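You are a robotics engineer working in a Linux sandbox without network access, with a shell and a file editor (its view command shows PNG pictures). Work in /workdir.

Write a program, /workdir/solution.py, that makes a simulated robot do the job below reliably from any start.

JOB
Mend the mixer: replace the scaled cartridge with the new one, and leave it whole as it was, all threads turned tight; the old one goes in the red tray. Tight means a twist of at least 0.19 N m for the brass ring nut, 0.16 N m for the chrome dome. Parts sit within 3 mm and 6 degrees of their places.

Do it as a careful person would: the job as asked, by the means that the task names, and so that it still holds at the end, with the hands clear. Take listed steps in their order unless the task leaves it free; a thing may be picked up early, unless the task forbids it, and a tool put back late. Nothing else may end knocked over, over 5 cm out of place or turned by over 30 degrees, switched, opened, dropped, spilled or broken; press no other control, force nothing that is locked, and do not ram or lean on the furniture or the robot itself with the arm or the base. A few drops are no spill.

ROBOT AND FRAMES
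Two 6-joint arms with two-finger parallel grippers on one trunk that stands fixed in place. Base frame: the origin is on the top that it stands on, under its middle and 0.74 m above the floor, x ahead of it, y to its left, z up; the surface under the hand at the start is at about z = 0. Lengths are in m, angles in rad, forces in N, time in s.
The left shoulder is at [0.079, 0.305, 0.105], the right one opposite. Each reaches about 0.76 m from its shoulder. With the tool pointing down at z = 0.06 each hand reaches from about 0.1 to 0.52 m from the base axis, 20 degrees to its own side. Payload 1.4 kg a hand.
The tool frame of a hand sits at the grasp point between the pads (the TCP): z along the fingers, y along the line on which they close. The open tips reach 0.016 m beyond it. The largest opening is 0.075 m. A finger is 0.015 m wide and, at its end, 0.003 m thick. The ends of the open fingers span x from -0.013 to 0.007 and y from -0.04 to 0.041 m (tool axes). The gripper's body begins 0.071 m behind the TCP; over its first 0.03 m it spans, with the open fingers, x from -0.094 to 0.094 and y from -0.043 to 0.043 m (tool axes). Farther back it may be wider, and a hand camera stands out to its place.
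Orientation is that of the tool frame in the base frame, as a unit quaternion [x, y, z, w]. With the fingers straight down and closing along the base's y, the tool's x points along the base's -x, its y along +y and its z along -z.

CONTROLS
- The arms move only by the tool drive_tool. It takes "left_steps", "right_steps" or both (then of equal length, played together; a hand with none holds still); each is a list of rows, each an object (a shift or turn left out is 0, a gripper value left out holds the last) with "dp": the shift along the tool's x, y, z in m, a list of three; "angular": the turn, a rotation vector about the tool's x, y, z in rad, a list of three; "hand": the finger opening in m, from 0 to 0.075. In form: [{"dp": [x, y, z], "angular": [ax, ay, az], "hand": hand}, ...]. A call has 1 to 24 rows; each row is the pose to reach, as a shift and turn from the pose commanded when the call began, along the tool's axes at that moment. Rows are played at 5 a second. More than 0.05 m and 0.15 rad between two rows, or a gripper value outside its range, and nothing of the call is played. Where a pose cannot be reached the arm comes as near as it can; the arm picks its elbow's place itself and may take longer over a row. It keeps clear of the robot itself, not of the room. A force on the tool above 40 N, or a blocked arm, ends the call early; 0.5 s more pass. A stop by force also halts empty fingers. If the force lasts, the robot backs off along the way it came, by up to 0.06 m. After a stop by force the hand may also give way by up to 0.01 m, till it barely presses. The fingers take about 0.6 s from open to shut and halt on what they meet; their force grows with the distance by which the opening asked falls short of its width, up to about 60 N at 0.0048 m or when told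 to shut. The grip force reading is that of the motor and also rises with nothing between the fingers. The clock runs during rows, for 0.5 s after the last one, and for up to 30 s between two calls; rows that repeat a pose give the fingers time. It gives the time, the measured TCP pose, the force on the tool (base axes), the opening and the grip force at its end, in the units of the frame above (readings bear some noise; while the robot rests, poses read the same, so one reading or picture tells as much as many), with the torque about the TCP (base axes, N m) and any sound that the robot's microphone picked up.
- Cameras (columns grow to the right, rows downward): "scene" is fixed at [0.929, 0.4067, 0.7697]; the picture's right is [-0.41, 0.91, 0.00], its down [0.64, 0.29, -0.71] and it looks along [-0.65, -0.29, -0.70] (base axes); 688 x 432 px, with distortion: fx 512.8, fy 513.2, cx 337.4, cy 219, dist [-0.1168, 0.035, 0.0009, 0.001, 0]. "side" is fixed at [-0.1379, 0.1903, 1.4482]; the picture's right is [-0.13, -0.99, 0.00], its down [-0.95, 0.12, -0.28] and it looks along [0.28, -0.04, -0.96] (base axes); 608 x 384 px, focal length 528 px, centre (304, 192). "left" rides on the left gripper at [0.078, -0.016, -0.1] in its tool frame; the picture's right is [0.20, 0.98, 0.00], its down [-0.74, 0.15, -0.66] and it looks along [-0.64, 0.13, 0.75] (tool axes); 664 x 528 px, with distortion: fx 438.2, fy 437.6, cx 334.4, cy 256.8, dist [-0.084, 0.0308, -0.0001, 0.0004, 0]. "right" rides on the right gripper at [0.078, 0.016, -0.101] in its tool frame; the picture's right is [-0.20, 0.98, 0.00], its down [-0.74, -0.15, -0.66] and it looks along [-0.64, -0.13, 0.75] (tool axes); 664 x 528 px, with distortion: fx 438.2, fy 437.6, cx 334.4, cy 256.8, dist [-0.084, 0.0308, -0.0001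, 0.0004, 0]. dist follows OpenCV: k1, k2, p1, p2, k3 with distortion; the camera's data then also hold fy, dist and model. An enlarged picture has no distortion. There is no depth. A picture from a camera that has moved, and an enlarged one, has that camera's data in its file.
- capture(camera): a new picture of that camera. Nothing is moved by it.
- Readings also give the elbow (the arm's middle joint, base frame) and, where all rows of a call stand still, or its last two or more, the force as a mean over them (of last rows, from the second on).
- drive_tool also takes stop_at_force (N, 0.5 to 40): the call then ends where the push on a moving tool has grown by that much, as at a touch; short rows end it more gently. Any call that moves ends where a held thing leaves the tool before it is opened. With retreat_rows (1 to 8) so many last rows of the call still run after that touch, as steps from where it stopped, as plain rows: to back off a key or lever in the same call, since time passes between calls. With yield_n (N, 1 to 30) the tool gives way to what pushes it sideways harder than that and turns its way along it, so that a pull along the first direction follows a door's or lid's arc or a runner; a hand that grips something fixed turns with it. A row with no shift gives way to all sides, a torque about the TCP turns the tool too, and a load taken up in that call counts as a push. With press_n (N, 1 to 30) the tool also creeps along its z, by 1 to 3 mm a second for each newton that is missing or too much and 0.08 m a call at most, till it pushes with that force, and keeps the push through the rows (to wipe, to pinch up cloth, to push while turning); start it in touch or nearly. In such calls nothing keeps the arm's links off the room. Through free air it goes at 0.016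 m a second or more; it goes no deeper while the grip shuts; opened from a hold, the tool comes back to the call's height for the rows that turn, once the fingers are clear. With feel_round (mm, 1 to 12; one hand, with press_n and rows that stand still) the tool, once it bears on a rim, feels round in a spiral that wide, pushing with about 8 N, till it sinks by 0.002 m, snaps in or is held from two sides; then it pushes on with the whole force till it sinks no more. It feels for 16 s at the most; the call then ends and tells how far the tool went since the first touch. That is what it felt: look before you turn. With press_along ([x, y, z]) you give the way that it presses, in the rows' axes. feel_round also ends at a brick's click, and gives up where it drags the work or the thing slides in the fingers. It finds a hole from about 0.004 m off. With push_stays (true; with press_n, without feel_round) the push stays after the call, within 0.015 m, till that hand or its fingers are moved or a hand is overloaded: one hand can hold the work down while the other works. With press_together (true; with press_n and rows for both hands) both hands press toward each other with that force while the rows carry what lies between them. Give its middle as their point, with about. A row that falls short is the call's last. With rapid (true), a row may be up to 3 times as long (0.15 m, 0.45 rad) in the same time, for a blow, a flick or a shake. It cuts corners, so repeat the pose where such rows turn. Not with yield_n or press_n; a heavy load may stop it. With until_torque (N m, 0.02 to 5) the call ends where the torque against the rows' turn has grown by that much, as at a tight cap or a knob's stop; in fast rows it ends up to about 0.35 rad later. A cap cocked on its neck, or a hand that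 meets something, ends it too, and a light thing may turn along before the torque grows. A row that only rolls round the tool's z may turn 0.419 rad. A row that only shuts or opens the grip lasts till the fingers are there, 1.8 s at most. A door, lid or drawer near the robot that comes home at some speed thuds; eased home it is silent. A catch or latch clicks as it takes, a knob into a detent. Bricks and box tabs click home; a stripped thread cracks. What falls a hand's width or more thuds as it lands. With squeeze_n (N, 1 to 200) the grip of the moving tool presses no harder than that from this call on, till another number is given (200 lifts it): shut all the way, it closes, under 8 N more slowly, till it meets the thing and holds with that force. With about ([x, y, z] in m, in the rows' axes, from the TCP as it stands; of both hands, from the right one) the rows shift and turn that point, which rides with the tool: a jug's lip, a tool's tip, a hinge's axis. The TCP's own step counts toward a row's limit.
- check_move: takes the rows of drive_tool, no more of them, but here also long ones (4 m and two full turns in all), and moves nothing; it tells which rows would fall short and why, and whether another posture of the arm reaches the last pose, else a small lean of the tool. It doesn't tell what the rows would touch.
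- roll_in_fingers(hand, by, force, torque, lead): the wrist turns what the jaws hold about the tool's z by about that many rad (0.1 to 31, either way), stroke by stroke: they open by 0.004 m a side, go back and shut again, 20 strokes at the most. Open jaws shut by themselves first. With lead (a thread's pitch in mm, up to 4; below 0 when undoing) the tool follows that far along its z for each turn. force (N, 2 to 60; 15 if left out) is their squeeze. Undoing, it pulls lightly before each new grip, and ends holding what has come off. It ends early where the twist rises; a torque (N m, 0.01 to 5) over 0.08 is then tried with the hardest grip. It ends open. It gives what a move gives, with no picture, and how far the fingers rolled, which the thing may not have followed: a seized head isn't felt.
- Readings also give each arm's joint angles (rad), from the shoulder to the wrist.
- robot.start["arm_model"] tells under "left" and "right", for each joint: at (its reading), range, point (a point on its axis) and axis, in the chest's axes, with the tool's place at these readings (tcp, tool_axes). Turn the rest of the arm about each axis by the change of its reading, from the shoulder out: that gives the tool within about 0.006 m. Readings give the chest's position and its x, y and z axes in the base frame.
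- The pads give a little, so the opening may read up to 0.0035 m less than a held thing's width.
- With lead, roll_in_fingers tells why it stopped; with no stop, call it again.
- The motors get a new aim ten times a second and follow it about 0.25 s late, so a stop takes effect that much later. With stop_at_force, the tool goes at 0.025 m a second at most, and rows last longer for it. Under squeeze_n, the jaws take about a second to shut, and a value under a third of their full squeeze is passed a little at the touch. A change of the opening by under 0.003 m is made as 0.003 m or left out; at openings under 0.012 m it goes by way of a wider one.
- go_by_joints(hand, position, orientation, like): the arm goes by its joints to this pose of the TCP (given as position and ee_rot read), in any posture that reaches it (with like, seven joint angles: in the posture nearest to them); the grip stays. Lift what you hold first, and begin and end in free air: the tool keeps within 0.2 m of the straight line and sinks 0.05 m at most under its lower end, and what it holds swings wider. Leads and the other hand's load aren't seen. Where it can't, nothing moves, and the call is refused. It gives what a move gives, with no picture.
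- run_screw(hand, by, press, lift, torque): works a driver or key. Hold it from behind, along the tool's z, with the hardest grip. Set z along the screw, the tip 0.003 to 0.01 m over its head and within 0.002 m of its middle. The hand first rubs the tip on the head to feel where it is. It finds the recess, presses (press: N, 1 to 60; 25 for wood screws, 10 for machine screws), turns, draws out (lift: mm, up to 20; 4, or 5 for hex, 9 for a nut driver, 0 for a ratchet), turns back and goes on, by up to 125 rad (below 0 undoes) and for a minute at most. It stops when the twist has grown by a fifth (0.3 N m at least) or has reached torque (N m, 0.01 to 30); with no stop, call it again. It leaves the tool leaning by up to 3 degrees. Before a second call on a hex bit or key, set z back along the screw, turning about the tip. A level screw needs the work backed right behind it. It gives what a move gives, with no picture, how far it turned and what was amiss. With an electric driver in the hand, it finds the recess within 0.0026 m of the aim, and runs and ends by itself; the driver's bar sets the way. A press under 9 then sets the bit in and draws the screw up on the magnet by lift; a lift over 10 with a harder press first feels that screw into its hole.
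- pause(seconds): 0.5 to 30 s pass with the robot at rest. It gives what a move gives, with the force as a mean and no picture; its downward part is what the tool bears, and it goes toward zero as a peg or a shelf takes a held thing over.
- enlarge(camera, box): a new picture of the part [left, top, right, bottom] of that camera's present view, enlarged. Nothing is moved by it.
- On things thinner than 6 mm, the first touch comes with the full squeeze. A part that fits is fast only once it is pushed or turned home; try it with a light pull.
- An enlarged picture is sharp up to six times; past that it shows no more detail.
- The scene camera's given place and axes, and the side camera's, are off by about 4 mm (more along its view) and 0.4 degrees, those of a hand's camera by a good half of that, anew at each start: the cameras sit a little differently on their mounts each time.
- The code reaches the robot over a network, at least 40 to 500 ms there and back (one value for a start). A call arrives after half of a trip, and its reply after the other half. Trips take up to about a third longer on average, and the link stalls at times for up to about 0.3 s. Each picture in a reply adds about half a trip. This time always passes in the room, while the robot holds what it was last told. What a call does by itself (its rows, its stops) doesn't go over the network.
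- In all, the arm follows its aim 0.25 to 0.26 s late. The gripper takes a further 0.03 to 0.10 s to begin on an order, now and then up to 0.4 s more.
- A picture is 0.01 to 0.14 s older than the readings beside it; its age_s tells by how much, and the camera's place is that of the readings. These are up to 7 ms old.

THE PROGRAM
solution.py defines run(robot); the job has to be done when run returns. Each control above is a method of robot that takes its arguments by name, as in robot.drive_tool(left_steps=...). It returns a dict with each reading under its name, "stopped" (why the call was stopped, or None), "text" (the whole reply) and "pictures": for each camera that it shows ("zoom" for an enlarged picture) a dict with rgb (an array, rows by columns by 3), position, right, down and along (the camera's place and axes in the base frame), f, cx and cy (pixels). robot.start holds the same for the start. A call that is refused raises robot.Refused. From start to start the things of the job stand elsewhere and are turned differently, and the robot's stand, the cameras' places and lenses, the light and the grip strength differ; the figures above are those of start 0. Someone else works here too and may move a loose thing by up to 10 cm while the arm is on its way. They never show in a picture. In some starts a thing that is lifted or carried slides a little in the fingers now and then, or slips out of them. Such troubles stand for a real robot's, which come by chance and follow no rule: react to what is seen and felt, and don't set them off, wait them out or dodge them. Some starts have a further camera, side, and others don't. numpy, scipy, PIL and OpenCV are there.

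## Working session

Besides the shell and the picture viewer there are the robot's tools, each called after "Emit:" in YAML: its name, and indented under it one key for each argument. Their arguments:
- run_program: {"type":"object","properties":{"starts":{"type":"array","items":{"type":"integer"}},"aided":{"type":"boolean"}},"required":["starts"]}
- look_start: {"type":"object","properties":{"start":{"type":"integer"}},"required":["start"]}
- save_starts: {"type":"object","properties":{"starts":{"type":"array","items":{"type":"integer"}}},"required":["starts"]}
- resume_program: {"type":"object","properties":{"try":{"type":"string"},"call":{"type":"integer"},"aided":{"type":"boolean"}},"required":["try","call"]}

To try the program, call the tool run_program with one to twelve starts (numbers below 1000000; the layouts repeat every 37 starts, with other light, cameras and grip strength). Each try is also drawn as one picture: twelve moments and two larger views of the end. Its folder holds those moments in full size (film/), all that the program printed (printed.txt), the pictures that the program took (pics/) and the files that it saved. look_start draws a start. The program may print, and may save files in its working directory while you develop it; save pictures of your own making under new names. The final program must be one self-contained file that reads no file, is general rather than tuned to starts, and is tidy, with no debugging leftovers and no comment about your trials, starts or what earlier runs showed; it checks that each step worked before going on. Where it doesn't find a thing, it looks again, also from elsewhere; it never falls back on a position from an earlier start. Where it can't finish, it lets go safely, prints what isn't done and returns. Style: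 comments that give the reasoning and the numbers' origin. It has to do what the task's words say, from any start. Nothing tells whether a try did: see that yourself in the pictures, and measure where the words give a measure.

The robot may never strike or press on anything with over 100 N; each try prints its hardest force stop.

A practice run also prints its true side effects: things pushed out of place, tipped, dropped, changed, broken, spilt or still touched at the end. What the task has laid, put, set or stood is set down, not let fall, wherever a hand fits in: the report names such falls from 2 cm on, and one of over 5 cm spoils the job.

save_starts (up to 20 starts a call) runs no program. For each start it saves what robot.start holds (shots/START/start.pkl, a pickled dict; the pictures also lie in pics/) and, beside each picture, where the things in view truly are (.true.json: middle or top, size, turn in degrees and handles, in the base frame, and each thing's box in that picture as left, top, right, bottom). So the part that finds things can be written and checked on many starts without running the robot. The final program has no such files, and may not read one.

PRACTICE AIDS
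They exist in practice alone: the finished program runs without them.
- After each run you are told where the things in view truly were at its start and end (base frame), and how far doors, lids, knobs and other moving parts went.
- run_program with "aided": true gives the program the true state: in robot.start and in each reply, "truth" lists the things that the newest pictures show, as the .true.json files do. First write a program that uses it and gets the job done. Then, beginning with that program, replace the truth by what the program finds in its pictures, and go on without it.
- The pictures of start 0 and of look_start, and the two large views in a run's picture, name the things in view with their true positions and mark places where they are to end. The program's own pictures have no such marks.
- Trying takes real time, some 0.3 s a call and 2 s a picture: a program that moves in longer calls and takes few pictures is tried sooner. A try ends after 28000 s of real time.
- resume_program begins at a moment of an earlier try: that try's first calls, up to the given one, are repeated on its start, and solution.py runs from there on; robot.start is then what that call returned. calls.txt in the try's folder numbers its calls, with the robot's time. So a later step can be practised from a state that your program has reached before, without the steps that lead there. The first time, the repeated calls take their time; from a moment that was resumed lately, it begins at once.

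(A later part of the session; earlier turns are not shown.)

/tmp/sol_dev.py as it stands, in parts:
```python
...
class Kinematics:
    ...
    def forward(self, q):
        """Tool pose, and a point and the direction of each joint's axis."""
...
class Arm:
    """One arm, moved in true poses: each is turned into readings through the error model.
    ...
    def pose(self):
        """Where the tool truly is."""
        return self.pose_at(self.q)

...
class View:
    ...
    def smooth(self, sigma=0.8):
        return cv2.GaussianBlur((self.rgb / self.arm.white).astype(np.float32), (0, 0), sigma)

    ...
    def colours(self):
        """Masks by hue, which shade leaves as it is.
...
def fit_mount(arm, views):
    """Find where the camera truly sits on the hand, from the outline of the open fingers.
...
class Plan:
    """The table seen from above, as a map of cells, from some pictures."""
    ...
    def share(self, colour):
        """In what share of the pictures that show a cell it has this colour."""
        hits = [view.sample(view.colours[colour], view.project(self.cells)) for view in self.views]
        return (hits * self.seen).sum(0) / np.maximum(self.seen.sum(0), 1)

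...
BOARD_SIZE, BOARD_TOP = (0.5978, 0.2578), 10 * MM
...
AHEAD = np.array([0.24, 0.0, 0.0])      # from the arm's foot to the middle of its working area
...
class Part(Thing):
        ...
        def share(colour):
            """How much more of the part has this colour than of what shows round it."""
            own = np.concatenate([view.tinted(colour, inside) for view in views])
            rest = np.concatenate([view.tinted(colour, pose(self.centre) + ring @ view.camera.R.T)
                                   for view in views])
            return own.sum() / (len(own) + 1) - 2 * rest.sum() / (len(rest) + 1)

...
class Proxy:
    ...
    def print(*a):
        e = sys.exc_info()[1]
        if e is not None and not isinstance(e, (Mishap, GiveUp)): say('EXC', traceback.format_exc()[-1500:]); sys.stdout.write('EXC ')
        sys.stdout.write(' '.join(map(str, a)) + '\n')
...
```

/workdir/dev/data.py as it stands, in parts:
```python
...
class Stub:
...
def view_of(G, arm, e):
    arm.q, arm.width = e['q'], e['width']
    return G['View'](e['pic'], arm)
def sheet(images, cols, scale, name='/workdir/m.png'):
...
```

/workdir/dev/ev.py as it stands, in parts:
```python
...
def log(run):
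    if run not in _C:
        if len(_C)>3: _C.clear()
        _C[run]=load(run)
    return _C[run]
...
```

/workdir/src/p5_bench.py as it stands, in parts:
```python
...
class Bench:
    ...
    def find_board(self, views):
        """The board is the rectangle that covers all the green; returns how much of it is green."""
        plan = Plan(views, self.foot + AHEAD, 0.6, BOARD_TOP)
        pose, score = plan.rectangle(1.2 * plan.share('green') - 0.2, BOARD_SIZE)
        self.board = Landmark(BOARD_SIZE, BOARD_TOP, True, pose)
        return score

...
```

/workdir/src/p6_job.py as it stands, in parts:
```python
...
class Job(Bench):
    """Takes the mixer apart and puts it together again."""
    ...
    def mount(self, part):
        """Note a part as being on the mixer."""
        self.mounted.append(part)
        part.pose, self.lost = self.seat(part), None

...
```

```bash
cd /workdir; sed -n 1,330p src/p5_bench.py
```

```text
# ---------------------------------------------------------------------------- the bench

TRUNK = np.zeros(3)
AHEAD = np.array([0.24, 0.0, 0.0])      # from the arm's foot to the middle of its working area
HOVER = 0.05                            # how far above a grip the hand stops to look
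HIGH = 0.07                             # only what rests on the mixer has its middle above this
PAD = np.array([0.0, 0.0, 8 * MM])      # the point between the pads that is put on a part's axis
CIRCLE = np.radians(np.arange(0, 360, 15))
QUARTERS = CIRCLE[::6]

# How a part can rest other than upright: on its side, or upside down.  The small angles are
# those by which it tips till its flange and its body, or its cap and its handle, both bear.
TOPPLED = {
    'cartridge': [turn([0, math.pi / 2, 0])],
    'nut': [turn([0, math.pi / 2 + 0.12, 0]), turn([0, math.pi, 0])],
    'dome': [turn([0, math.pi / 2, 0]), turn([0, math.pi, 0])],
    'lever': [turn([0, math.pi + 0.06, 0]),
              *[turn([0, 0.13, 0]) @ turn([side * math.pi / 2, 0, 0]) for side in (-1, 1)]],
}

# `refine` bears out 0.45 to 0.75 of the edges of a part that is there, and 0.35 by chance.
SURE = 0.4
# `match` scores 0.45 to 0.7 on the part itself, and under 0.4 on other things.
PLAIN, LIKELY = 0.5, 0.35


def is_endwise(grip):
    """Whether the fingers shut along the part's axis."""
    return abs(grip.R[2, 1]) > 0.7


def by_handle(grip):
    """Whether the pads are clear of the lever's cap, out on its handle."""
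    return grip(PAD)[0] > 28 * MM


class Part(Thing):
    """A part of the mixer: its width where it is gripped, and how low the finger tips may go."""

    def __init__(self, name, kind, width, tips, colour=None):
        super().__init__(name, ROUND_CARTRIDGE if kind == 'cartridge' else assembly(kind))
        self.kind, self.width, self.tips, self.colour = kind, width * MM, tips * MM, colour
        self.threaded = kind in ('dome', 'nut')
        self.centre = self.shape.corners[:, 2].max() / 2 * UP
        self.heart = self.centre + [0.02 * (kind == 'lever'), 0, 0]     # the middle of its bulk
        self.reach = 0.09 if kind == 'lever' else 0.055                 # how much a search looks at
        self.keyed = True       # whether its turn about its own axis is known, or does not matter

    @property
    def upright(self):
        return self.pose.tilt < 0.6

    @property
    def middle(self):
        return self.pose(self.centre)

    def width_at(self, grip):
        """What the fingers shut on: a cartridge's body, neck or stem; a lever's cap or handle."""
        if self.kind != 'cartridge':
            return 26 * MM if is_endwise(grip) else 20.6 * MM if by_handle(grip) else self.width
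        height = grip(PAD)[2]
        return 35 * MM if height < 36 * MM else 24 * MM if height < 57 * MM else self.width

    def opening(self, grip):
        """How far the fingers open for a grip; round a lying part, no wider than needed."""
        askew = 0.2 if self.kind == 'lever' else abs(grip.R[2, 1])
        spare = 26 if self.upright else 13 + 24 * askew
        return min(OPEN, self.width_at(grip) + spare * MM)

    def attitudes(self):
        """Rotations 15 degrees apart: all there are, but the lever only pitched, not rolled askew.

        Its long handle needs finer steps, which are taken for the ways in which it rests.
        """
        if self.kind != 'lever':
            return [turn(yaw * UP) @ turn([0, tilt, 0]) for tilt in CIRCLE[:13]
                    for yaw in np.linspace(0, 2 * math.pi, max(1, round(24 * math.sin(tilt))), False)]
        pitches = np.radians([-30, -15, *range(15, 91, 15), 135, 150, 165, 195, 210, 225])
        leaning = [turn([0, pitch, 0]) for pitch in pitches]
        leaning += [turn([0, pitch, 0]) @ R for R in TOPPLED['lever'][1:] for pitch in (-0.26, 0.26)]
        fine = np.radians(range(0, 360, 5))
        return ([turn(yaw * UP) @ R for R in leaning for yaw in CIRCLE]
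                + [turn(yaw * UP) @ R for R in self.restings() for yaw in fine])

    def restings(self):
        """The rotations, yaw aside, in which it can rest on a level surface."""
        return [np.eye(3), *TOPPLED[self.kind]]

    def rested(self, R):
        """The pose so turned in which it touches the plane z = 0, its middle over the origin."""
        return Pose([*-(R @ self.centre)[:2], -(self.shape.corners @ R[2]).min()], R)

    def is_like(self, pose, other):
        """Whether two poses are so near that a fit would take both to the same one."""
        if gap(pose(self.heart), other(self.heart)) >= 12 * MM:
            return False
        if self.kind == 'lever':
            return pose.offset(other)[1] <= 0.5
        return pose.R[:, 2] @ other.R[:, 2] >= math.cos(0.4)

    def trust(self, views, pose, score):
        """A score of its edges, raised or lowered as its own colour shows there or does not."""
        inside = pose(0.75 * self.shape.probes + 0.25 * self.centre)
        ring = lathe((1.6 * np.linalg.norm(self.shape.corners - self.centre, axis=1).max(), 0))

        def share(colour):
            """How much more of the part has this colour than of what shows round it."""
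            own = np.concatenate([view.tinted(colour, inside) for view in views])
            rest = np.concatenate([view.tinted(colour, pose(self.centre) + ring @ view.camera.R.T)
                                   for view in views])
            return own.sum() / (len(own) + 1) - 2 * rest.sum() / (len(rest) + 1)

        if self.colour:
            return score + np.interp(share(self.colour), [0.1, 0.35], [-0.2, 0.1])
        # The scaled cartridge has the new one's shape, but not its blue.
        return score - 0.3 * (self.kind == 'cartridge' and share('blue') > 0.2)


def flank(view, place, side):
    """How far, in mm, the outline of the new cartridge standing there reaches to that side."""
    _, green, blue = view.tones.transpose(2, 0, 1)
    radii = np.arange(15.5, 22, 0.25)
    points = place + (radii[:, None, None] * heading(side) + np.arange(8, 33)[:, None] * UP) * MM
    # Clipped, so that the board, its wooden rim and the table all look alike behind the blue.
    blueness = np.maximum(view.sample(blue - green, view.project(points)), 0.03)
    drops = -np.gradient(blueness.mean(1))[None]
    return best_peaks(radii, drops, (drops > 0.4 * drops.max()) * radii)[0][0]


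class Bench:
    """Finds the things on the table, and keeps track of them."""

    def __init__(self, arm):
        self.arm = arm
        self.foot = arm.kin.points[0] * [1, 1, 0]
        self.mixer, self.tray = Thing('mixer', assembly('mixer')), Thing('red tray', TRAY)
        # The finger tips stay above whatever is next below each part on the mixer.
        self.lever = Part('lever', 'lever', width=44.5, tips=4.5)
        self.dome = Part('chrome dome', 'dome', width=46, tips=3.5)
        self.nut = Part('ring nut', 'nut', width=35.8, tips=8.5, colour='brass')
        self.old = Part('scaled cartridge', 'cartridge', width=9, tips=58.5)
        self.new = Part('new cartridge', 'cartridge', width=9, tips=58.5, colour='blue')
        self.mounted = [self.old, self.nut, self.dome, self.lever]
        self.held, self.grip = None, None       # the grip is the tool's pose in the part's frame
        self.lost = None                        # a part whose pose is only a guess
        self.board, self.first_sight = None, None
        self.attempt = 0                        # each new attempt at a step looks from new places

    def things(self, *but):
        """All that is known to stand about."""
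        every = self.mixer, self.tray, self.lever, self.dome, self.nut, self.old, self.new
        return [thing for thing in every if thing.pose and thing is not self.held
                and all(thing.name != other.name for other in but)]

    def load(self, tool):
        """The held part, as a list of none or one thing, when the tool has this pose."""
        return [Thing('load', self.held.shape, tool @ self.grip.inv())] if self.held else []

    def lowest(self, tool):
        """The height of the lowest point of the hand and its load."""
        hand = Thing('hand', self.arm.hand(self.arm.width), tool)
        return min(thing.heights[0] for thing in [hand, *self.load(tool)])

    def ceiling(self):
        """The height above which the hand is clear of all on the board."""
        if self.mixer.pose is None:
            return 0.22         # the mixer's 0.168, and 50 mm for an arm that is not calibrated
        if self.lost:
            return 0.205        # a dropped part may have come to rest on top of the mixer
        # A lever held askew may swing its handle lower on the way than at either end.
        askew = self.held is self.lever and self.grip.R[2, 2] > -0.7
        return max(thing.heights[1] for thing in self.things()) + (40 if askew else 15) * MM

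    def level(self, points):
        """Height of the surface under each point."""
        def within(thing, size):
            return (np.abs(thing.pose.inv()(points)[:, :2]) < np.array(size) / 2).all(1)

        return np.select([within(self.mixer, PLATE_SIZE), within(self.tray, TRAY_SIZE),
                          self.board.covers(points)], [PLATE_TOP, TRAY_FLOOR, BOARD_TOP], 0.0)

    def level_at(self, point):
        return self.level(point[None])[0]

    def seat(self, part):
        return self.mixer.pose.raised(SEATS[part.kind] * MM)

    def stack(self):
        """The mixer with all that is on it, as one shape."""
        return assembly('mixer', *[part.kind for part in self.mounted])

    def move_mixer(self, pose):
        """Take the mixer to stand upright, with its rim where this pose has it."""
        rim = SEATS['dome'] * MM * UP
        self.mixer.pose = standing(pose(rim) - rim, pose.yaw)
        for part in self.mounted:
            part.pose = self.seat(part)

    def is_on_top(self, point):
        return gap(point, self.mixer.pose.p) < 0.06 and point[2] > HIGH

    def room_for(self, part, pose):
        """How far a part in this pose would be from all other things."""
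        there = Thing(part.name, part.shape, pose)
        return min(there.distance(thing) for thing in self.things(part))

    # ------------------------------------------------------------------------ looking about

    def aloft(self, tool):
        """A pose above this one, not too near the arm's foot, from which the hand can swing."""
        arm = self.arm
        tool = tool.shifted(max(0.0, 0.18 - gap(tool.p, self.foot)) * heading(arm.bearing(tool.p)))
        # A hand that leans far over cannot rise as it is: it comes round to an easier slant.
        for share in (0, 0.25, 0.5, 1):
            pose = tool.toward(pointing_down(tool.p, arm.bearing(tool.p), 0.4), share)
            for _ in range(3):
                pose = arm.leaned(pose.raised(max(0.0, self.ceiling() - self.lowest(pose))))
            if arm.room(pose) > arm.SPARE - 0.01:
                break
        return pose

    def rise(self):
        """Take the hand aloft; from close by the foot, first straight up and only then outward."""
        arm = self.arm
        if gap(arm.pose.p, self.foot) < 0.18 and self.lowest(arm.pose) < HOVER / 2:
            arm.move(arm.pose.raised(HOVER))
        if self.lowest(arm.pose) < self.ceiling() - 5 * MM:
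            arm.move(self.aloft(arm.pose))

    def outlooks(self, middle, reach, points, seed):
        """Postures aloft from which to look toward a place, and which of the points each shows.

        The hand stays within 0.3 m of its foot, for tall things may stand behind the board.
        """
        arm, floor, seed = self.arm, self.ceiling() + 10 * MM, seed + 10 * self.attempt
        spread = math.atan2(reach, gap(middle, self.foot))
        bearings = arm.bearing(middle) + np.array([-spread, 0, spread])

        def allowed(tool):
            return (0.14 < gap(tool.p, self.foot) < 0.3 and gap(tool.p, TRUNK) > 0.16
                    and floor < self.lowest(tool) < floor + 0.03 + reach / 2)

        choice = np.concatenate([postures(arm, bearing, 900, seed) for bearing in bearings])
        choice, shown = foresee(arm, choice, points, allowed)
        # Few postures show a place near the foot, so more are tried round the best ones.
        best = np.repeat(choice[np.argsort(-shown.sum(1))[:16]], 100, 0)
        more = foresee(arm, np.random.default_rng(seed).normal(best, 0.2), points, allowed)
        return np.r_[choice, more[0]], np.r_[shown, more[1]]

    def look_over(self, middle, reach, count, seed=0):
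        """Pictures that between them cover a patch of the table.  The hand must be aloft."""
        cells = np.array([cell for cell in middle * [1, 1, 0] + level_shifts(reach, reach / 7)
                          if gap(cell, middle) < reach and gap(cell, self.foot) > 0.07
                          and cell[0] > self.foot[0]])
        chosen = covering(*self.outlooks(middle, reach, cells, seed), count)
        return [self.look_from(q) for q in tour(self.arm.q, chosen)]

    def look_round(self, point, radius, seed):
        """Enlarged pictures of a place, from three unlike sides.  The hand must be aloft."""
        marks = point + 0.6 * radius * np.array([heading(yaw) for yaw in CIRCLE[::3]])
        choice, shown = self.outlooks(point, 0.1, marks, seed)
        if len(choice) == 0:
            return []
        eyes = np.array([(self.arm.pose_at(q) @ self.arm.mount).p for q in choice])
        if point[2] < HIGH:
            stack = Thing('stack', self.stack(), self.mixer.pose)
            shown &= ~np.array([stack.hides(eye, marks) for eye in eyes])
        # The twenty postures that show the most of it, and all that are as good.
        good = shown.sum(1) >= max(1, np.sort(shown.sum(1))[-20:][0])
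        chosen = spread_out(choice[good], unit(eyes[good] - point), 3)
        return [self.look_from(q, point, radius) for q in tour(self.arm.q, chosen)]

    def look_from(self, q, at=None, radius=0.0):
        """A picture from a posture, or from as near to it as the controller lets the arm come."""
        try:
            self.arm.swing(q)
        except Mishap:
            if self.arm.stopped != OUT_OF_REACH:
                raise
        return self.arm.look(at, radius)

    # ------------------------------------------------------------------------ the survey

    def survey(self):
        """Calibrate camera and arm, and find the board, the mixer, the tray and the new cartridge.

        Before the calibration the board's edges may show 150 pixels off, so the fits begin with
        that reach.  After each of them the board is found anew: a rough fit may have taken the
        tray's side for the board's end, and the better map then tells.
        """
        arm = self.arm
        arm.errors, self.lost = np.zeros_like(arm.errors), None
        for thing in self.things():
            thing.pose = None
        # Up a little before the wrist starts to lean, as the fingers may be just beside the mixer.
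        arm.move(arm.pose.raised(15 * MM))
        arm.move(arm.pose.raised(0.25 - arm.pose.p[2]))
        views = self.look_for_board()
        calibrate(arm, views, [self.board], (150, 150, 80, 40, 20, 8))
        self.find_board(views)
        calibrate(arm, views, [self.board], (40, 20, 8))
        views += self.look_at_plate(self.find_plate(views))
        calibrate(arm, views, [self.board], (100, 50, 20))
        self.find_board(views)
        calibrate(arm, views, [self.board], (30, 16, 8))
        self.find_mixer(views)
        self.calibrate_on_plate(views)
        self.find_tray(views)
        # Edges that were there from the first count against a find; green that has gone, for it.
        plan = self.chart(views)
        self.first_sight = 1.5 * plan.busy(0.06) - 0.25 * plan.share('green')
        self.new.pose, self.lost = next(self.sightings(self.new, views), None), None
        if self.new.pose is None:
            raise Mishap('the new cartridge is not to be seen')

    def look_for_board(self):
        """Look the table over, ever more widely, till the board shows; returns the pictures."""
        views = []
        for seed in range(3):
            views += self.look_over(self.foot + AHEAD, 0.3 + 0.05 * seed, 4, seed)
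            fit_mount(self.arm, views)
            # The mixer and the tray cover a quarter of the board, and some of it may be unseen.
            if self.find_board(views) > 0.45:
                return views
        raise GiveUp('the green board is not to be seen')

    def look_at_plate(self, plate):
        """Twelve pictures of the mixer, from postures that differ enough to tell the joints apart."""
```

```bash
cd /workdir; head -50 runs/044_start161/notes.txt; cat dev/d48.py; cat dev/ev.py
```

```text
[  0] drops {}
[ 16] EXC Traceback (most recent call last):
  File "solution.py", line 2585, in persist
    step(*parts)
    ~~~~^^^^^^^^
  File "solution.py", line 1491, in survey
    views = self.look_for_board()
  File "solution.py", line 1513, in look_for_board
    views += self.look_over(self.foot + AHEAD, 0.3 + 0.05 * seed, 4, seed)
             ~~~~~~~~~~~~~~^^^^^^^^^^^^^^^^^^^^^^^^^^^^^^^^^^^^^^^^^^^^^^^
  File "solution.py", line 1449, in look_over
    return [self.look_from(q) for q in tour(self.arm.q, chosen)]
            ~~~~~~~~~~~~~~^^^
  File "solution.py", line 1469, in look_from
    self.arm.swing(q)
    ~~~~~~~~~~~~~~^^^
  File "solution.py", line 538, in swing
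    if all(path(share).p[2] > floor for share in np.linspace(0, 1, 13)):
       ~~~^^^^^^^^^^^^^^^^^^^^^^^^^^^^^^^^^^^^^^^^^^^^^^^^^^^^^^^^^^^^^
  File "solution.py", line 538, in <genexpr>
    if all(path(share).p[2] > floor for share in np.linspace(0, 1, 13)):
           ~~~~^^^^^^^
  File "solution.py", line 537, in path
    return self.pose_at(start + share * (q - start) - bow)
                                         ~~^~~~~~~
TypeError: unsupported operand type(s) for -: 'float' and 'NoneType'

[ 16]   RECOVER [] w=75.0 z=306 -
[ 16] EXC Traceback (most recent call last):
  File "solution.py", line 2584, in persist
    self.recover()
    ~~~~~~~~~~~~^^
  File "solution.py", line 2695, in new
    r = old(self, *a, **kw)
  File "solution.py", line 2563, in recover
    arm.ease()
    ~~~~~~~~^^
  File "solution.py", line 507, in ease
    self.push(self.pose, rest=1)
    ~~~~~~~~~^^^^^^^^^^^^^^^^^^^
  File "solution.py", line 489, in push
    start = self.goal
            ^^^^^^^^^
  File "solution.py", line 403, in goal
    return self.pose_at(self.kin.inverse(self.aim, self.q))
           ~~~~~~~~~~~~^^^^^^^^^^^^^^^^^^^^^^^^^^^^^^^^^^^^
  File "solution.py", line 382, in pose_at
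    pose = foot @ self.kin.forward(q + self.bend(q))[0] @ hand
                                       ~~~~~~~~~^^^
  File "solution.py", line 378, in bend
"""replay surveys"""
from ev import *
import os,sys,time
latest={}
for p in sorted(glob.glob('/workdir/runs/0[34]*_start*/log.pkl')):
    r=p.split('/')[-2]
    if r>='033' and os.path.getsize(p)>3e6: latest[r.split('_')[1]]=r
RUNS=sorted(latest.values())
if len(sys.argv)>2: RUNS=sys.argv[2:]
else: RUNS=RUNS[int(sys.argv[1])::2]
class Stop(Exception): pass
for r in RUNS:
    D=log(r); job=Job(Arm(Stub(D['start']),'left')); arm=job.arm; L=iter(D['log'])
    if 'truth' not in D['log'][0] or not D['log'][0]['truth']: continue
    arm.move=lambda *a,**k: None
    job.look_over=lambda m,re,count,seed=0:[view_of(G,arm,next(L)) for _ in range(count)]
    job.look_from=lambda q: view_of(G,arm,next(L))
    shares=[]; oc=calibrate
    G['calibrate']=lambda *a,**k: (shares.append(round(oc(*a,**k),2)),shares[-1])[1]
    def stop(*a): raise Stop
    job.find_tray=stop; t0=time.time()
    try: job.survey()
    except Stop: pass
    except Exception as e: print(r,'EXC',repr(e)); continue
    m=job.mixer.pose; b=job.board.pose
    T={t['name']:t for l in D['log'][:16] for t in (l['truth'] or [])}
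    tm=T['basin mixer']; ty=np.radians(tm['yaw']); ax=np.array(tm['centre'])-0.018*heading(ty)
    rot=turn((ty-m.yaw)*UP); tb=np.array(T['tap board']['centre'])
    print(r[-12:], ((rot@(b.p-m.p))[:2]-(tb-ax)[:2])*1e3, round(np.degrees(wrap(b.yaw-m.yaw+ty+np.pi/2,np.pi)),1), shares[0],shares[1],shares[-1],flush=True)
"""replay logged events offline"""
from data import *
import shapes
G={'__name__':'sol'}
src=''.join(open(f).read() for f in sorted(glob.glob('/workdir/src/p*.py')))+open('/workdir/dev_tail.py').read()
open('/tmp/sol_dev.py','w').write(src); exec(compile(src,'/tmp/sol_dev.py','exec'),G)
globals().update({k:v for k,v in G.items() if k not in('__name__','load','run')})
np.set_printoptions(precision=2, suppress=True, linewidth=200)
_C={}
def log(run):
    if run not in _C:
        if len(_C)>3: _C.clear()
        _C[run]=load(run)
    return _C[run]
def job_at(run,S):
    D=log(run); job=Job(Arm(Stub(D['start']),'left')); restore(job,S); return job
def event(run,i,when='before'):
    D=log(run); e=D['events'][i]; job=job_at(run,e[when]); V=[]
    for k,t in zip(e['views'],e['tools']):
        v=view_of(G,job.arm,D['log'][k]); v.tool=unplain(t); V.append(v)
    job.arm.q,job.arm.width=e[when]['q'],e[when]['width']
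    return job,V,e
def events(run,name,part=None):
    return [i for i,e in enumerate(log(run)['events']) if e['name']==name and (part is None or e['part']==part)]
def over(v,items,size=450): return shapes.overlay(G,v,items,size=size)
```

```bash
cd /workdir; cat runs/044_start161/calls.txt | head -24; cd dev; cat > d60.py <<'E'
from ev import *
r='044_start161'
D=log(r); job=Job(Arm(Stub(D['start']),'left')); arm=job.arm
print(len(D['log']), D['log'][0].keys())
V=[view_of(G,arm,l) for l in D['log'][:7]]
for v in V: print(np.round(v.q,3), v.tool.p)
sheet([cv2.resize(v.rgb,(450,358)) for v in V],4)
print(arm.kin.limits.T)
fit_mount(arm,V[:4]); print(arm.white, arm.mount.p-arm.given_mount.p)
print(job.find_board(V[:4]), job.board.pose.p, job.board.pose.yaw)
print(job.find_board(V[:7]), job.board.pose.p, job.board.pose.yaw)
E
python d60.py; sed -n 330,420p ../src/p5_bench.py
```

```text
1 1.0 s drive_tool
2 2.6 s drive_tool
3 7.7 s drive_tool
4 7.7 s capture
5 10.0 s drive_tool
6 10.1 s capture
7 12.3 s drive_tool
8 12.4 s capture
9 14.3 s drive_tool
10 14.3 s capture
11 18.0 s drive_tool
12 18.1 s capture
13 20.7 s drive_tool
14 20.8 s capture
15 23.9 s drive_tool
16 23.9 s capture
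17 25.1 s drive_tool
18 26.7 s drive_tool
19 32.1 s drive_tool
20 32.2 s capture
21 34.0 s drive_tool
22 34.1 s capture
23 35.8 s drive_tool
24 35.8 s capture
95 dict_keys(['pic', 'q', 'width', 'truth', 'call', 'tag'])
[ 0.02 -0.73  1.69  1.41  1.52  1.61] [0.23 0.24 0.32]
[-0.2  -0.28  1.61  1.45  1.47  1.83] [0.33 0.29 0.26]
[-0.08 -0.86  1.62  1.39  1.27  2.02] [0.21 0.23 0.39]
[-0.13 -0.88  1.99  1.41  1.    1.63] [0.2  0.19 0.28]
[ 0.18 -0.4   1.72  1.37  1.12  1.82] [0.28 0.15 0.29]
[-0.48 -0.53  1.6   1.45  1.46  1.87] [0.28 0.35 0.32]
[ 1.48 -0.95  1.82  1.6   2.2   2.46] [0.15 0.19 0.31]
        """Twelve pictures of the mixer, from postures that differ enough to tell the joints apart."""
        arm = self.arm
        marks = plate(np.r_[box((-0.08, 0.08), (-0.06, 0.06), (PLATE_TOP,)), [0.163 * UP]])

        def allowed(tool):
            return (0.215 < tool.p[2] < 0.3
                    and 0.14 < gap(tool.p, self.foot) < gap(plate.p, self.foot) + 0.03)

        choice = postures(arm, arm.bearing(plate.p), 7000, self.attempt)
        choice, shown = foresee(arm, choice, marks, allowed, 12)
        choice = choice[shown.sum(1) >= 4]
        # The pitch has the narrowest range and the roll the widest, so they are weighted to suit.
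        chosen = spread_out(choice, choice * [1, 1, 1, 2, 1, 0.4], 12)
        return [self.look_from(q) for q in tour(arm.q, chosen)]

    def calibrate_on_plate(self, views):
        """The fine calibration, with the mixer's plate as a second landmark."""
        pose = standing(self.mixer.pose.p * [1, 1, 0], self.mixer.pose.yaw)
        plate = Landmark(PLATE_SIZE, PLATE_TOP, False, pose)
        # What stands on the plate hides some of its edges, and the plate some of the board's.
        bulk = Shape(*SOLIDS['mixer'][1:], box((-78, 78), (-58, 58), (10, 16)))
        others = [Thing('bulk', bulk, pose), *self.mounted]
        if calibrate(self.arm, views, [self.board, plate], (14, 8, 4, 3, 2.5), others) < 0.5:
            raise Mishap('the arm cannot be calibrated, as the pictures do not agree')
        self.move_mixer(plate.pose)

    def find_board(self, views):
        """The board is the rectangle that covers all the green; returns how much of it is green."""
        plan = Plan(views, self.foot + AHEAD, 0.6, BOARD_TOP)
        pose, score = plan.rectangle(1.2 * plan.share('green') - 0.2, BOARD_SIZE)
        self.board = Landmark(BOARD_SIZE, BOARD_TOP, True, pose)
        return score

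    def find_plate(self, views):
        """The mixer's base plate shows as a gap in the board's green."""
        plan = Plan(views, self.board.pose.p, 0.35, BOARD_TOP)
        bare = np.clip(1 - 3 * plan.share('green') - 3 * plan.share('red'), -1, 1)
        pose, score = plan.rectangle(bare * self.board.covers(plan.cells, -5 * MM), PLATE_SIZE)
        if score < 0.3:
            raise Mishap('the mixer is not to be seen on the board')
        return pose

    def find_mixer(self, views):
        """The plate gives the mixer's place, and the spout which way it faces."""
        plate, views = self.find_plate(views), views[-6:]
        poses = [plate.turned(yaw * UP) for yaw in np.radians([-3, 0, 3, 177, 180, 183])]
        pose = scan(views, self.stack(), poses, level_shifts(18 * MM, 3 * MM), 3 * MM)[0]
        self.move_mixer(refine(views, self.stack(), pose, level_freedom(5 * MM, 1 * MM, 0.05))[0])

    def find_tray(self, views):
        """The tray is a rectangle of red; if only some of it shows, the hand looks there again."""
        for seed in range(3):
            plan = Plan(views, self.board.pose.p, 0.5, TRAY_RIM)
            pose, score = plan.rectangle(2 * plan.share('red') - 1, TRAY_SIZE)
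            if score > 0.75:
                self.tray.pose = pose
                return
            middle, reach = (pose.p, 0.12) if score > 0.2 else (self.board.pose.p, 0.4)
            views = self.look_over(middle, reach, 4, seed)
        raise Mishap('the red tray is not to be seen')

    # ------------------------------------------------------------------------ searching

    def chart(self, views):
        """A plan of the table, at the height of a lying part's middle."""
        return Plan(views, self.board.pose.p, 0.46, 12 * MM, self.level)

    def places(self, part, views, near):
        """Where something has come since the survey, or the part's colour shows; likeliest first."""
        plan = self.chart(views)
        plan.seen &= [self.shown(view, plan.cells, part) for view in views]
        evidence = plan.busy(0) - 0.25 * plan.share('green') - self.first_sight - 0.1
        if part.colour:
            evidence += 0.6 * plan.specks(part.colour) - 0.1
        # Large patches near where it was lost come first; only those in the arm's reach count.
        blobs = [(math.sqrt(weight) / (0.1 + gap(point, near)), point)
                 for weight, point in plan.blobs(np.where(plan.seen.any(0), evidence, -0.1))
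                 if weight > 0.3 and 0.08 < gap(point, self.foot) < 0.5 and gap(point, TRUNK) > 0.08]
        return [point + part.centre / 4 for _, point in sorted(blobs, key=lambda blob: -blob[0])]

    def half_on(self, part):
        """The pose of a part that is half way onto the mixer."""
        return self.mixer.pose.raised((RESTS[part.kind] + CATCHES[part.kind]) / 2 * MM)

    def is_borne(self, part, pose):
        """Whether a part in this pose would be caught on the mixer's top, or touch something."""
        if np.all(np.abs(pose(part.centre) - self.half_on(part)(part.centre)) < [0.01, 0.01, 0.025]):
            return pose.tilt < 0.9
        points = pose(part.shape.probes)
        above = np.min(points[:, 2] - self.level(points))
        return abs(min(above, self.room_for(part, pose))) < 10 * MMTraceback (most recent call last):
  File "/workdir/dev/d60.py", line 7, in <module>
    sheet([cv2.resize(v.rgb,(450,358)) for v in V],4)
    ~~~~~^^^^^^^^^^^^^^^^^^^^^^^^^^^^^^^^^^^^^^^^^^^^
TypeError: sheet() missing 1 required positional argument: 'scale'
```

```bash
cd /workdir/dev; grep -n "def sheet" -A12 data.py; sed -i 's/,4)$/,4,1)/' d60.py; python d60.py
```

```text
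21:def sheet(images, cols, scale, name='/workdir/m.png'):
22-    ims = [cv2.resize(np.ascontiguousarray(i), None, fx=scale, fy=scale, interpolation=cv2.INTER_AREA if scale < 1 else cv2.INTER_LINEAR) for i in images]
23-    h = max(i.shape[0] for i in ims); w = max(i.shape[1] for i in ims)
24-    out = np.zeros((h * -(-len(ims) // cols), w * cols, 3), np.uint8)
25-    for k, i in enumerate(ims):
26-        if i.ndim == 2: i = np.dstack([i] * 3)
27-        out[h * (k // cols):h * (k // cols) + i.shape[0], w * (k % cols):w * (k % cols) + i.shape[1]] = i
28-    cv2.imwrite(name, out[..., ::-1])
95 dict_keys(['pic', 'q', 'width', 'truth', 'call', 'tag'])
[ 0.02 -0.73  1.69  1.41  1.52  1.61] [0.23 0.24 0.32]
[-0.2  -0.28  1.61  1.45  1.47  1.83] [0.33 0.29 0.26]
[-0.08 -0.86  1.62  1.39  1.27  2.02] [0.21 0.23 0.39]
[-0.13 -0.88  1.99  1.41  1.    1.63] [0.2  0.19 0.28]
[ 0.18 -0.4   1.72  1.37  1.12  1.82] [0.28 0.15 0.29]
[-0.48 -0.53  1.6   1.45  1.46  1.87] [0.28 0.35 0.32]
[ 1.48 -0.95  1.82  1.6   2.2   2.46] [0.15 0.19 0.31]
[[-2.58 -1.54  0.03 -1.54  0.03 -2.06]
 [ 3.02  2.06  3.05  1.54  3.11  2.06]]
[1.08 1.01 0.91] [ 0.  0. -0.]
0.38110176 [0.31 0.1  0.  ] 1.53588974175501
0.40847734 [0.31 0.1  0.  ] 1.53588974175501
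```

View /workdir/m.png

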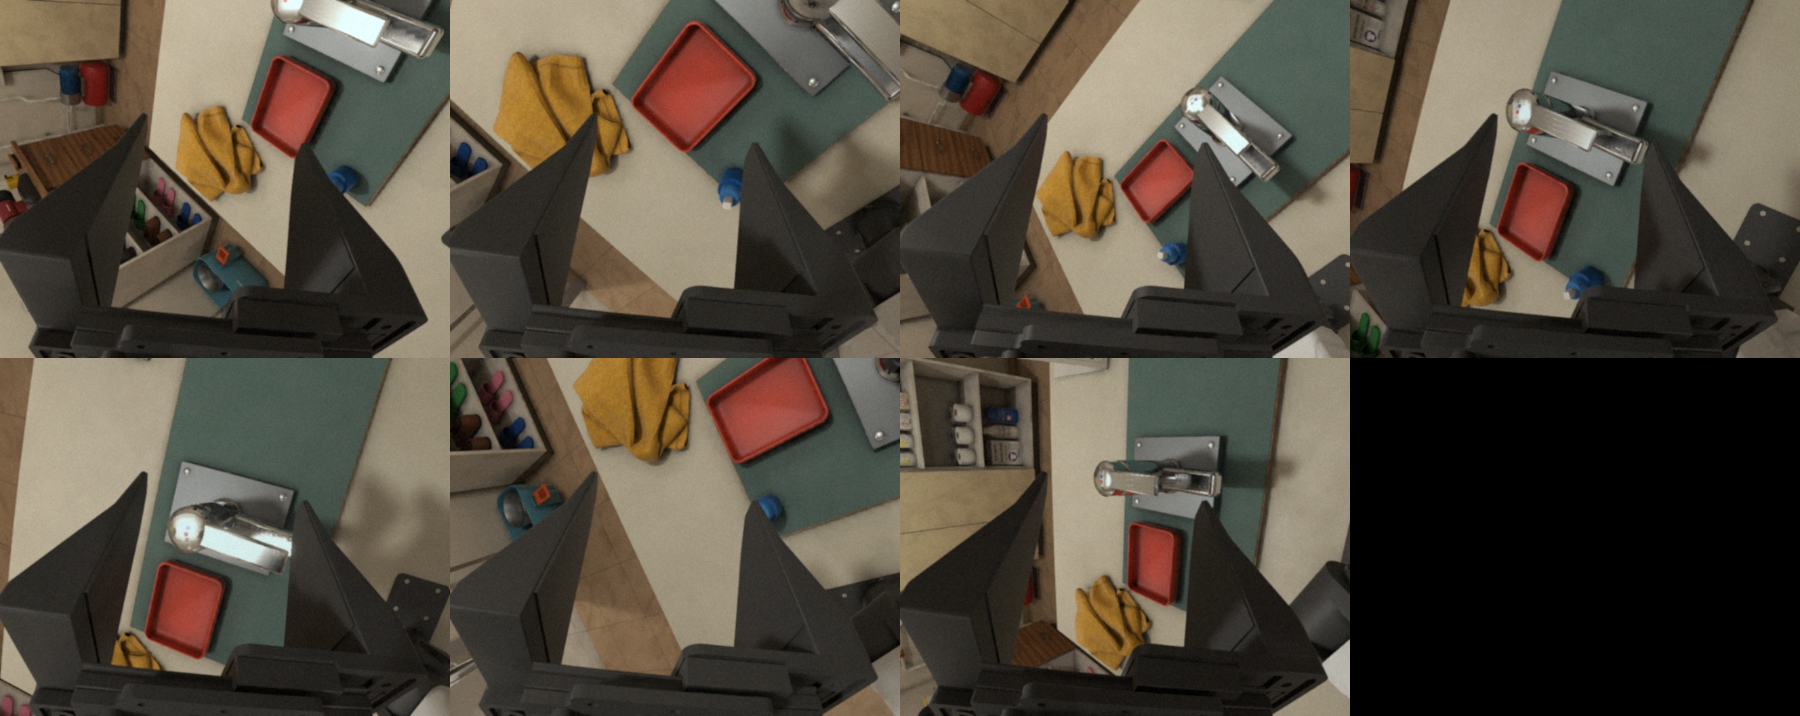

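```bash
cd /workdir/dev; cat > d60.py <<'E'
from ev import *
r='044_start161'
D=log(r); job=Job(Arm(Stub(D['start']),'left')); arm=job.arm
V=[view_of(G,arm,l) for l in D['log'][:7]]
fit_mount(arm,V[:4]); print(arm.white, BOARD_SIZE)
ims=[cv2.resize(v.rgb//2+v.colours['green'][...,None]*np.uint8([0,120,0]),(450,358)) for v in V]
plan=Plan(V[:4], job.foot+AHEAD,0.6,BOARD_TOP)
im=np.dstack([plan.seen.any(0)*80,plan.share('green')*255,plan.seen.any(0)*80]).reshape(*plan.shape,3).astype(np.uint8)
sheet(ims+[im],4,1)
for v in V:
    pose,pts,axes=arm.kin.forward(v.q)
    J=np.r_[np.cross(axes,pose.p-pts).T,axes.T]
    print(np.round(v.q,2), np.round(pts[3:],3).tolist(), np.linalg.svd(J)[1][-1])
    r_,g,b=np.log(v.smooth(1.5)+4).transpose(2,0,1); m=v.colours['green']>0
    print('   ',np.percentile((g-r_)[m],[5,50,95]),np.percentile((b-g)[m],[5,50,95]))
E
python d60.py; grep -n "joint angles" -m20 ../runs/044_start161/printed.txt | head; ls ../runs/044_start161
```

```text
[1.08 1.01 0.91] (0.5978, 0.2578)
[ 0.02 -0.73  1.69  1.41  1.52  1.61] [[0.069, 0.3, 0.491], [0.149, 0.298, 0.465], [0.145, 0.296, 0.412]] 0.042183129626190814
    [0.16 0.21 0.24] [-0.03  0.01  0.03]
[-0.2  -0.28  1.61  1.45  1.47  1.84] [[0.227, 0.333, 0.475], [0.289, 0.345, 0.42], [0.266, 0.337, 0.373]] 0.12836535781501582
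    [0.17 0.21 0.23] [-0.05  0.01  0.02]
[-0.08 -0.86  1.62  1.39  1.27  2.02] [[0.006, 0.295, 0.496], [0.089, 0.302, 0.488], [0.096, 0.293, 0.437]] 0.00519002331822611
    [0.17 0.22 0.24] [-0.03  0.    0.02]
[-0.13 -0.88  1.99  1.41  1.    1.63] [[0.069, 0.301, 0.436], [0.143, 0.311, 0.399], [0.131, 0.29, 0.352]] 0.0322683086676017
    [0.18 0.22 0.24] [-0.02  0.    0.02]
[ 0.18 -0.4   1.72  1.37  1.12  1.82] [[0.196, 0.276, 0.467], [0.263, 0.264, 0.418], [0.239, 0.252, 0.372]] 0.10480255157486117
    [0.17 0.22 0.24] [-0.01  0.    0.02]
[-0.48 -0.53  1.6   1.45  1.46  1.87] [[0.126, 0.334, 0.504], [0.192, 0.368, 0.466], [0.184, 0.359, 0.415]] 0.08042489599430117
    [0.17 0.21 0.24] [-0.02  0.01  0.02]
[ 1.48 -0.95  1.82  1.6   2.2   2.46] [[0.056, 0.344, 0.462], [0.063, 0.268, 0.428], [0.082, 0.283, 0.382]] 0.0007503233792763855
    [0.17 0.22 0.24] [-0.04  0.    0.02]
calls.txt
film
film.png
log.pkl
notes.txt
pics
printed.txt
solution.py
```

View /workdir/m.png

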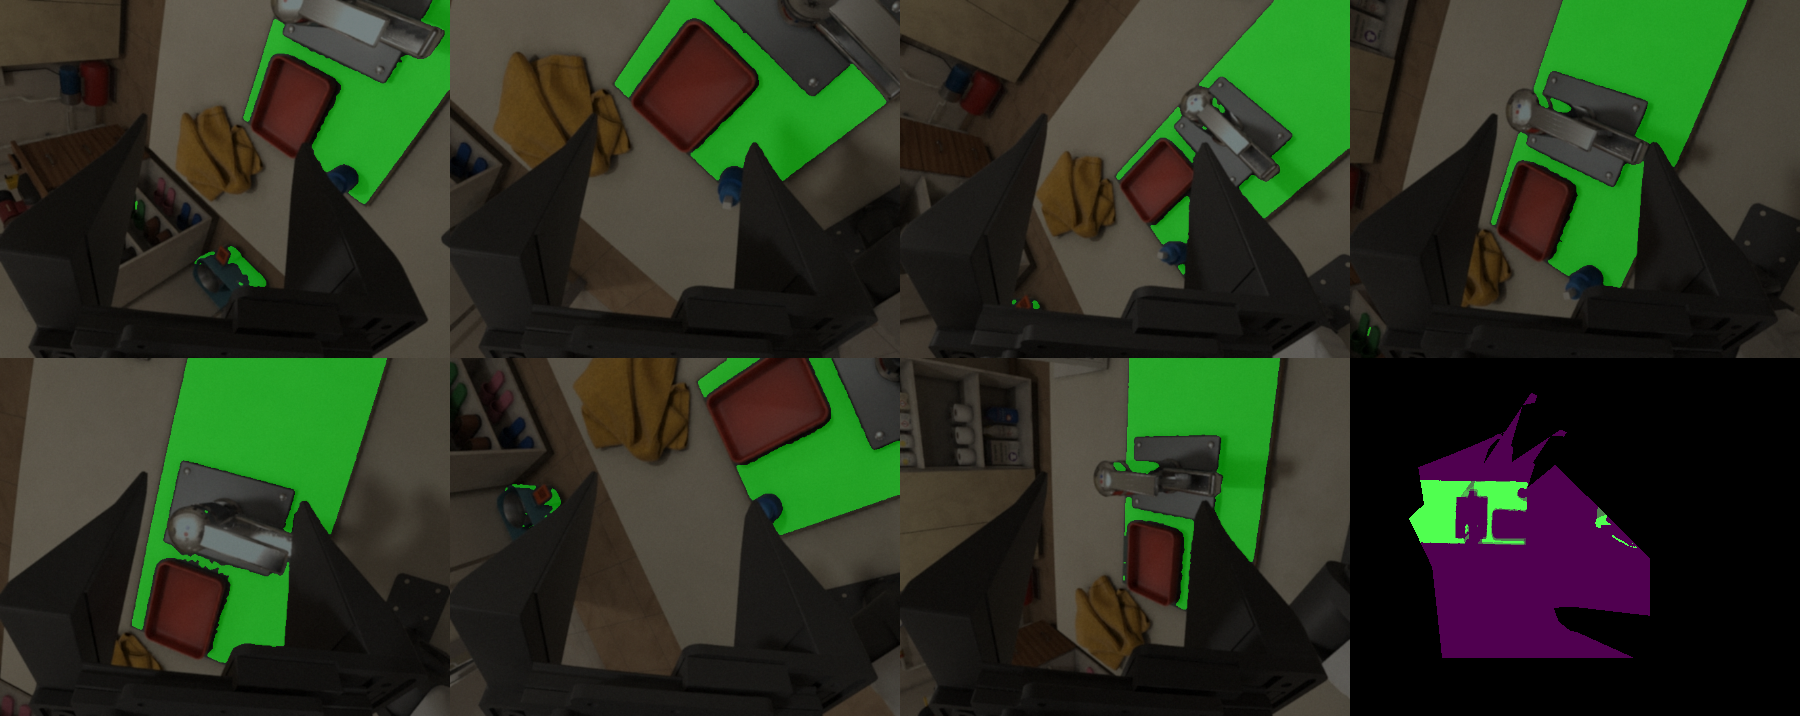

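```bash
cd /workdir/dev; cat > d61.py <<'E'
from ev import *
import os
RUNS=[p.split('/')[-2] for p in sorted(glob.glob('/workdir/runs/04[34]*_start*/log.pkl'))]
for r in RUNS:
    D=log(r); job=Job(Arm(Stub(D['start']),'left')); arm=job.arm
    V=[view_of(G,arm,l) for l in D['log'][:4]]
    fit_mount(arm,V)
    def det(q):
        pose,pts,axes=arm.kin.forward(q)
        J=np.r_[np.cross(axes,pose.p-pts).T,axes.T]
        return np.linalg.det(J)*1e3, np.linalg.svd(J)[1][-1]
    s=job.find_board(V)
    d=np.array([det(l['q']) for l in D['log']])
    print(r[-8:],round(s,2),job.board.pose.p[:2],'home',np.round(det(arm.kin.home)[0],1),'first',d[:4,0],'plate min',np.abs(d[4:16,0]).min().round(1),'later min',np.abs(d[16:,0]).min().round(1), d[16:,1].min().round(3),flush=True)
E
python d61.py
```

```text
Traceback (most recent call last):
  File "/workdir/dev/d61.py", line 7, in <module>
    fit_mount(arm,V)
    ~~~~~~~~~^^^^^^^
  File "/tmp/sol_dev.py", line 819, in fit_mount
    raise Mishap('the fingers are not seen clearly enough to calibrate the camera')
sol.Mishap: the fingers are not seen clearly enough to calibrate the camera
```

```bash
cd /workdir/dev; ls ../runs | cut -c1-3 | uniq -c | tail -14 | tr '\n' ' '; sed -i 's/04\[34\]/04[04]/; s/^    fit_mount(arm,V)/    try: fit_mount(arm,V)\n    except Mishap: continue/' d61.py; python d61.py
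```

```text
      1 031       1 032      10 033       7 034       8 035      12 036      12 037       6 038       6 039      12 040      12 041       1 042       1 043      12 044 start109 0.39 [0.31 0.12] home 22.1 first [ 9.4  12.88  0.4   3.07] plate min 2.8 later min 6.2 0.065
start112 0.6 [0.32 0.2 ] home 19.1 first [4.14 5.04 3.14 7.56] plate min 6.2 later min 0.3 0.003
start113 0.64 [0.32 0.22] home 19.1 first [11.46 12.93  5.08  3.01] plate min 6.1 later min 6.5 0.069
start114 0.59 [0.34 0.12] home 22.7 first [9.34 5.49 3.44 9.33] plate min 6.3 later min 4.2 0.046
start117 0.6 [0.31 0.21] home 19.1 first [4.17 0.37 2.97 9.85] plate min 6.2 later min 3.1 0.034
start120 0.63 [0.32 0.22] home 19.1 first [4.05 0.44 3.09 9.87] plate min 6.2 later min 5.5 0.06
start122 0.41 [0.34 0.14] home 22.8 first [5.29 7.77 4.76 2.94] plate min 5.3 later min 6.2 0.067
start124 0.51 [0.32 0.11] home 21.8 first [9.41 5.4  9.83 9.22] plate min 6.0 later min 9.6 0.1
start125 0.54 [0.32 0.11] home 21.8 first [9.38 9.13 5.6  5.27] plate min 6.0 later min 5.3 0.059
start147 0.66 [0.33 0.23] home 19.1 first [7.38 9.92 5.14 1.  ] plate min 6.2 later min 4.9 0.053
_start18 0.44 [0.29 0.11] home 21.6 first [9.38 6.48 2.98 3.26] plate min 7.0 later min 4.3 0.048
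0_start5 0.55 [0.33 0.12] home 21.7 first [ 9.35  6.07  0.33 11.46] plate min 6.2 later min 2.0 0.023
start160 0.41 [0.32 0.13] home 22.1 first [11.49  0.61  0.38  2.85] plate min 0.1 later min 3.4 0.036
start161 0.38 [0.31 0.1 ] home 21.5 first [ 4.01 12.76  0.47  2.86] plate min 0.1 later min 0.4 0.005
start162 0.39 [0.32 0.11] home 21.8 first [ 9.52 12.74  0.29  3.11] plate min 2.7 later min 1.5 0.016
start163 0.63 [0.33 0.22] home 19.2 first [11.36 12.85  5.16  3.1 ] plate min 6.0 later min 2.9 0.031
start164 0.66 [0.34 0.23] home 19.2 first [4.04 5.25 3.1  7.74] plate min 6.1 later min 0.8 0.008
start165 0.36 [0.32 0.1 ] home 21.5 first [ 9.32 12.76  0.31  3.  ] plate min 1.9 later min 1.5 0.017
start166 0.37 [0.29 0.1 ] home 21.6 first [3.06 0.3  9.85 7.64] plate min 0.3 later min 4.6 0.05
start167 0.47 [0.3 0.1] home 21.7 first [9.34 6.03 0.26 6.12] plate min 6.2 later min 6.3 0.066
start168 0.52 [0.34 0.08] home 23.0 first [ 9.21  4.05 -1.24  9.81] plate min 6.1 later min 9.0 0.095
start169 0.64 [0.32 0.21] home 19.1 first [3.95 5.1  3.01 7.59] plate min 6.2 later min 6.5 0.068
start170 0.53 [0.31 0.11] home 21.6 first [ 9.5   3.91 -1.07  9.56] plate min 6.3 later min 2.1 0.022
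start171 0.42 [0.33 0.14] home 21.8 first [11.64  0.72  0.31  3.01] plate min 3.6 later min 5.8 0.061
```

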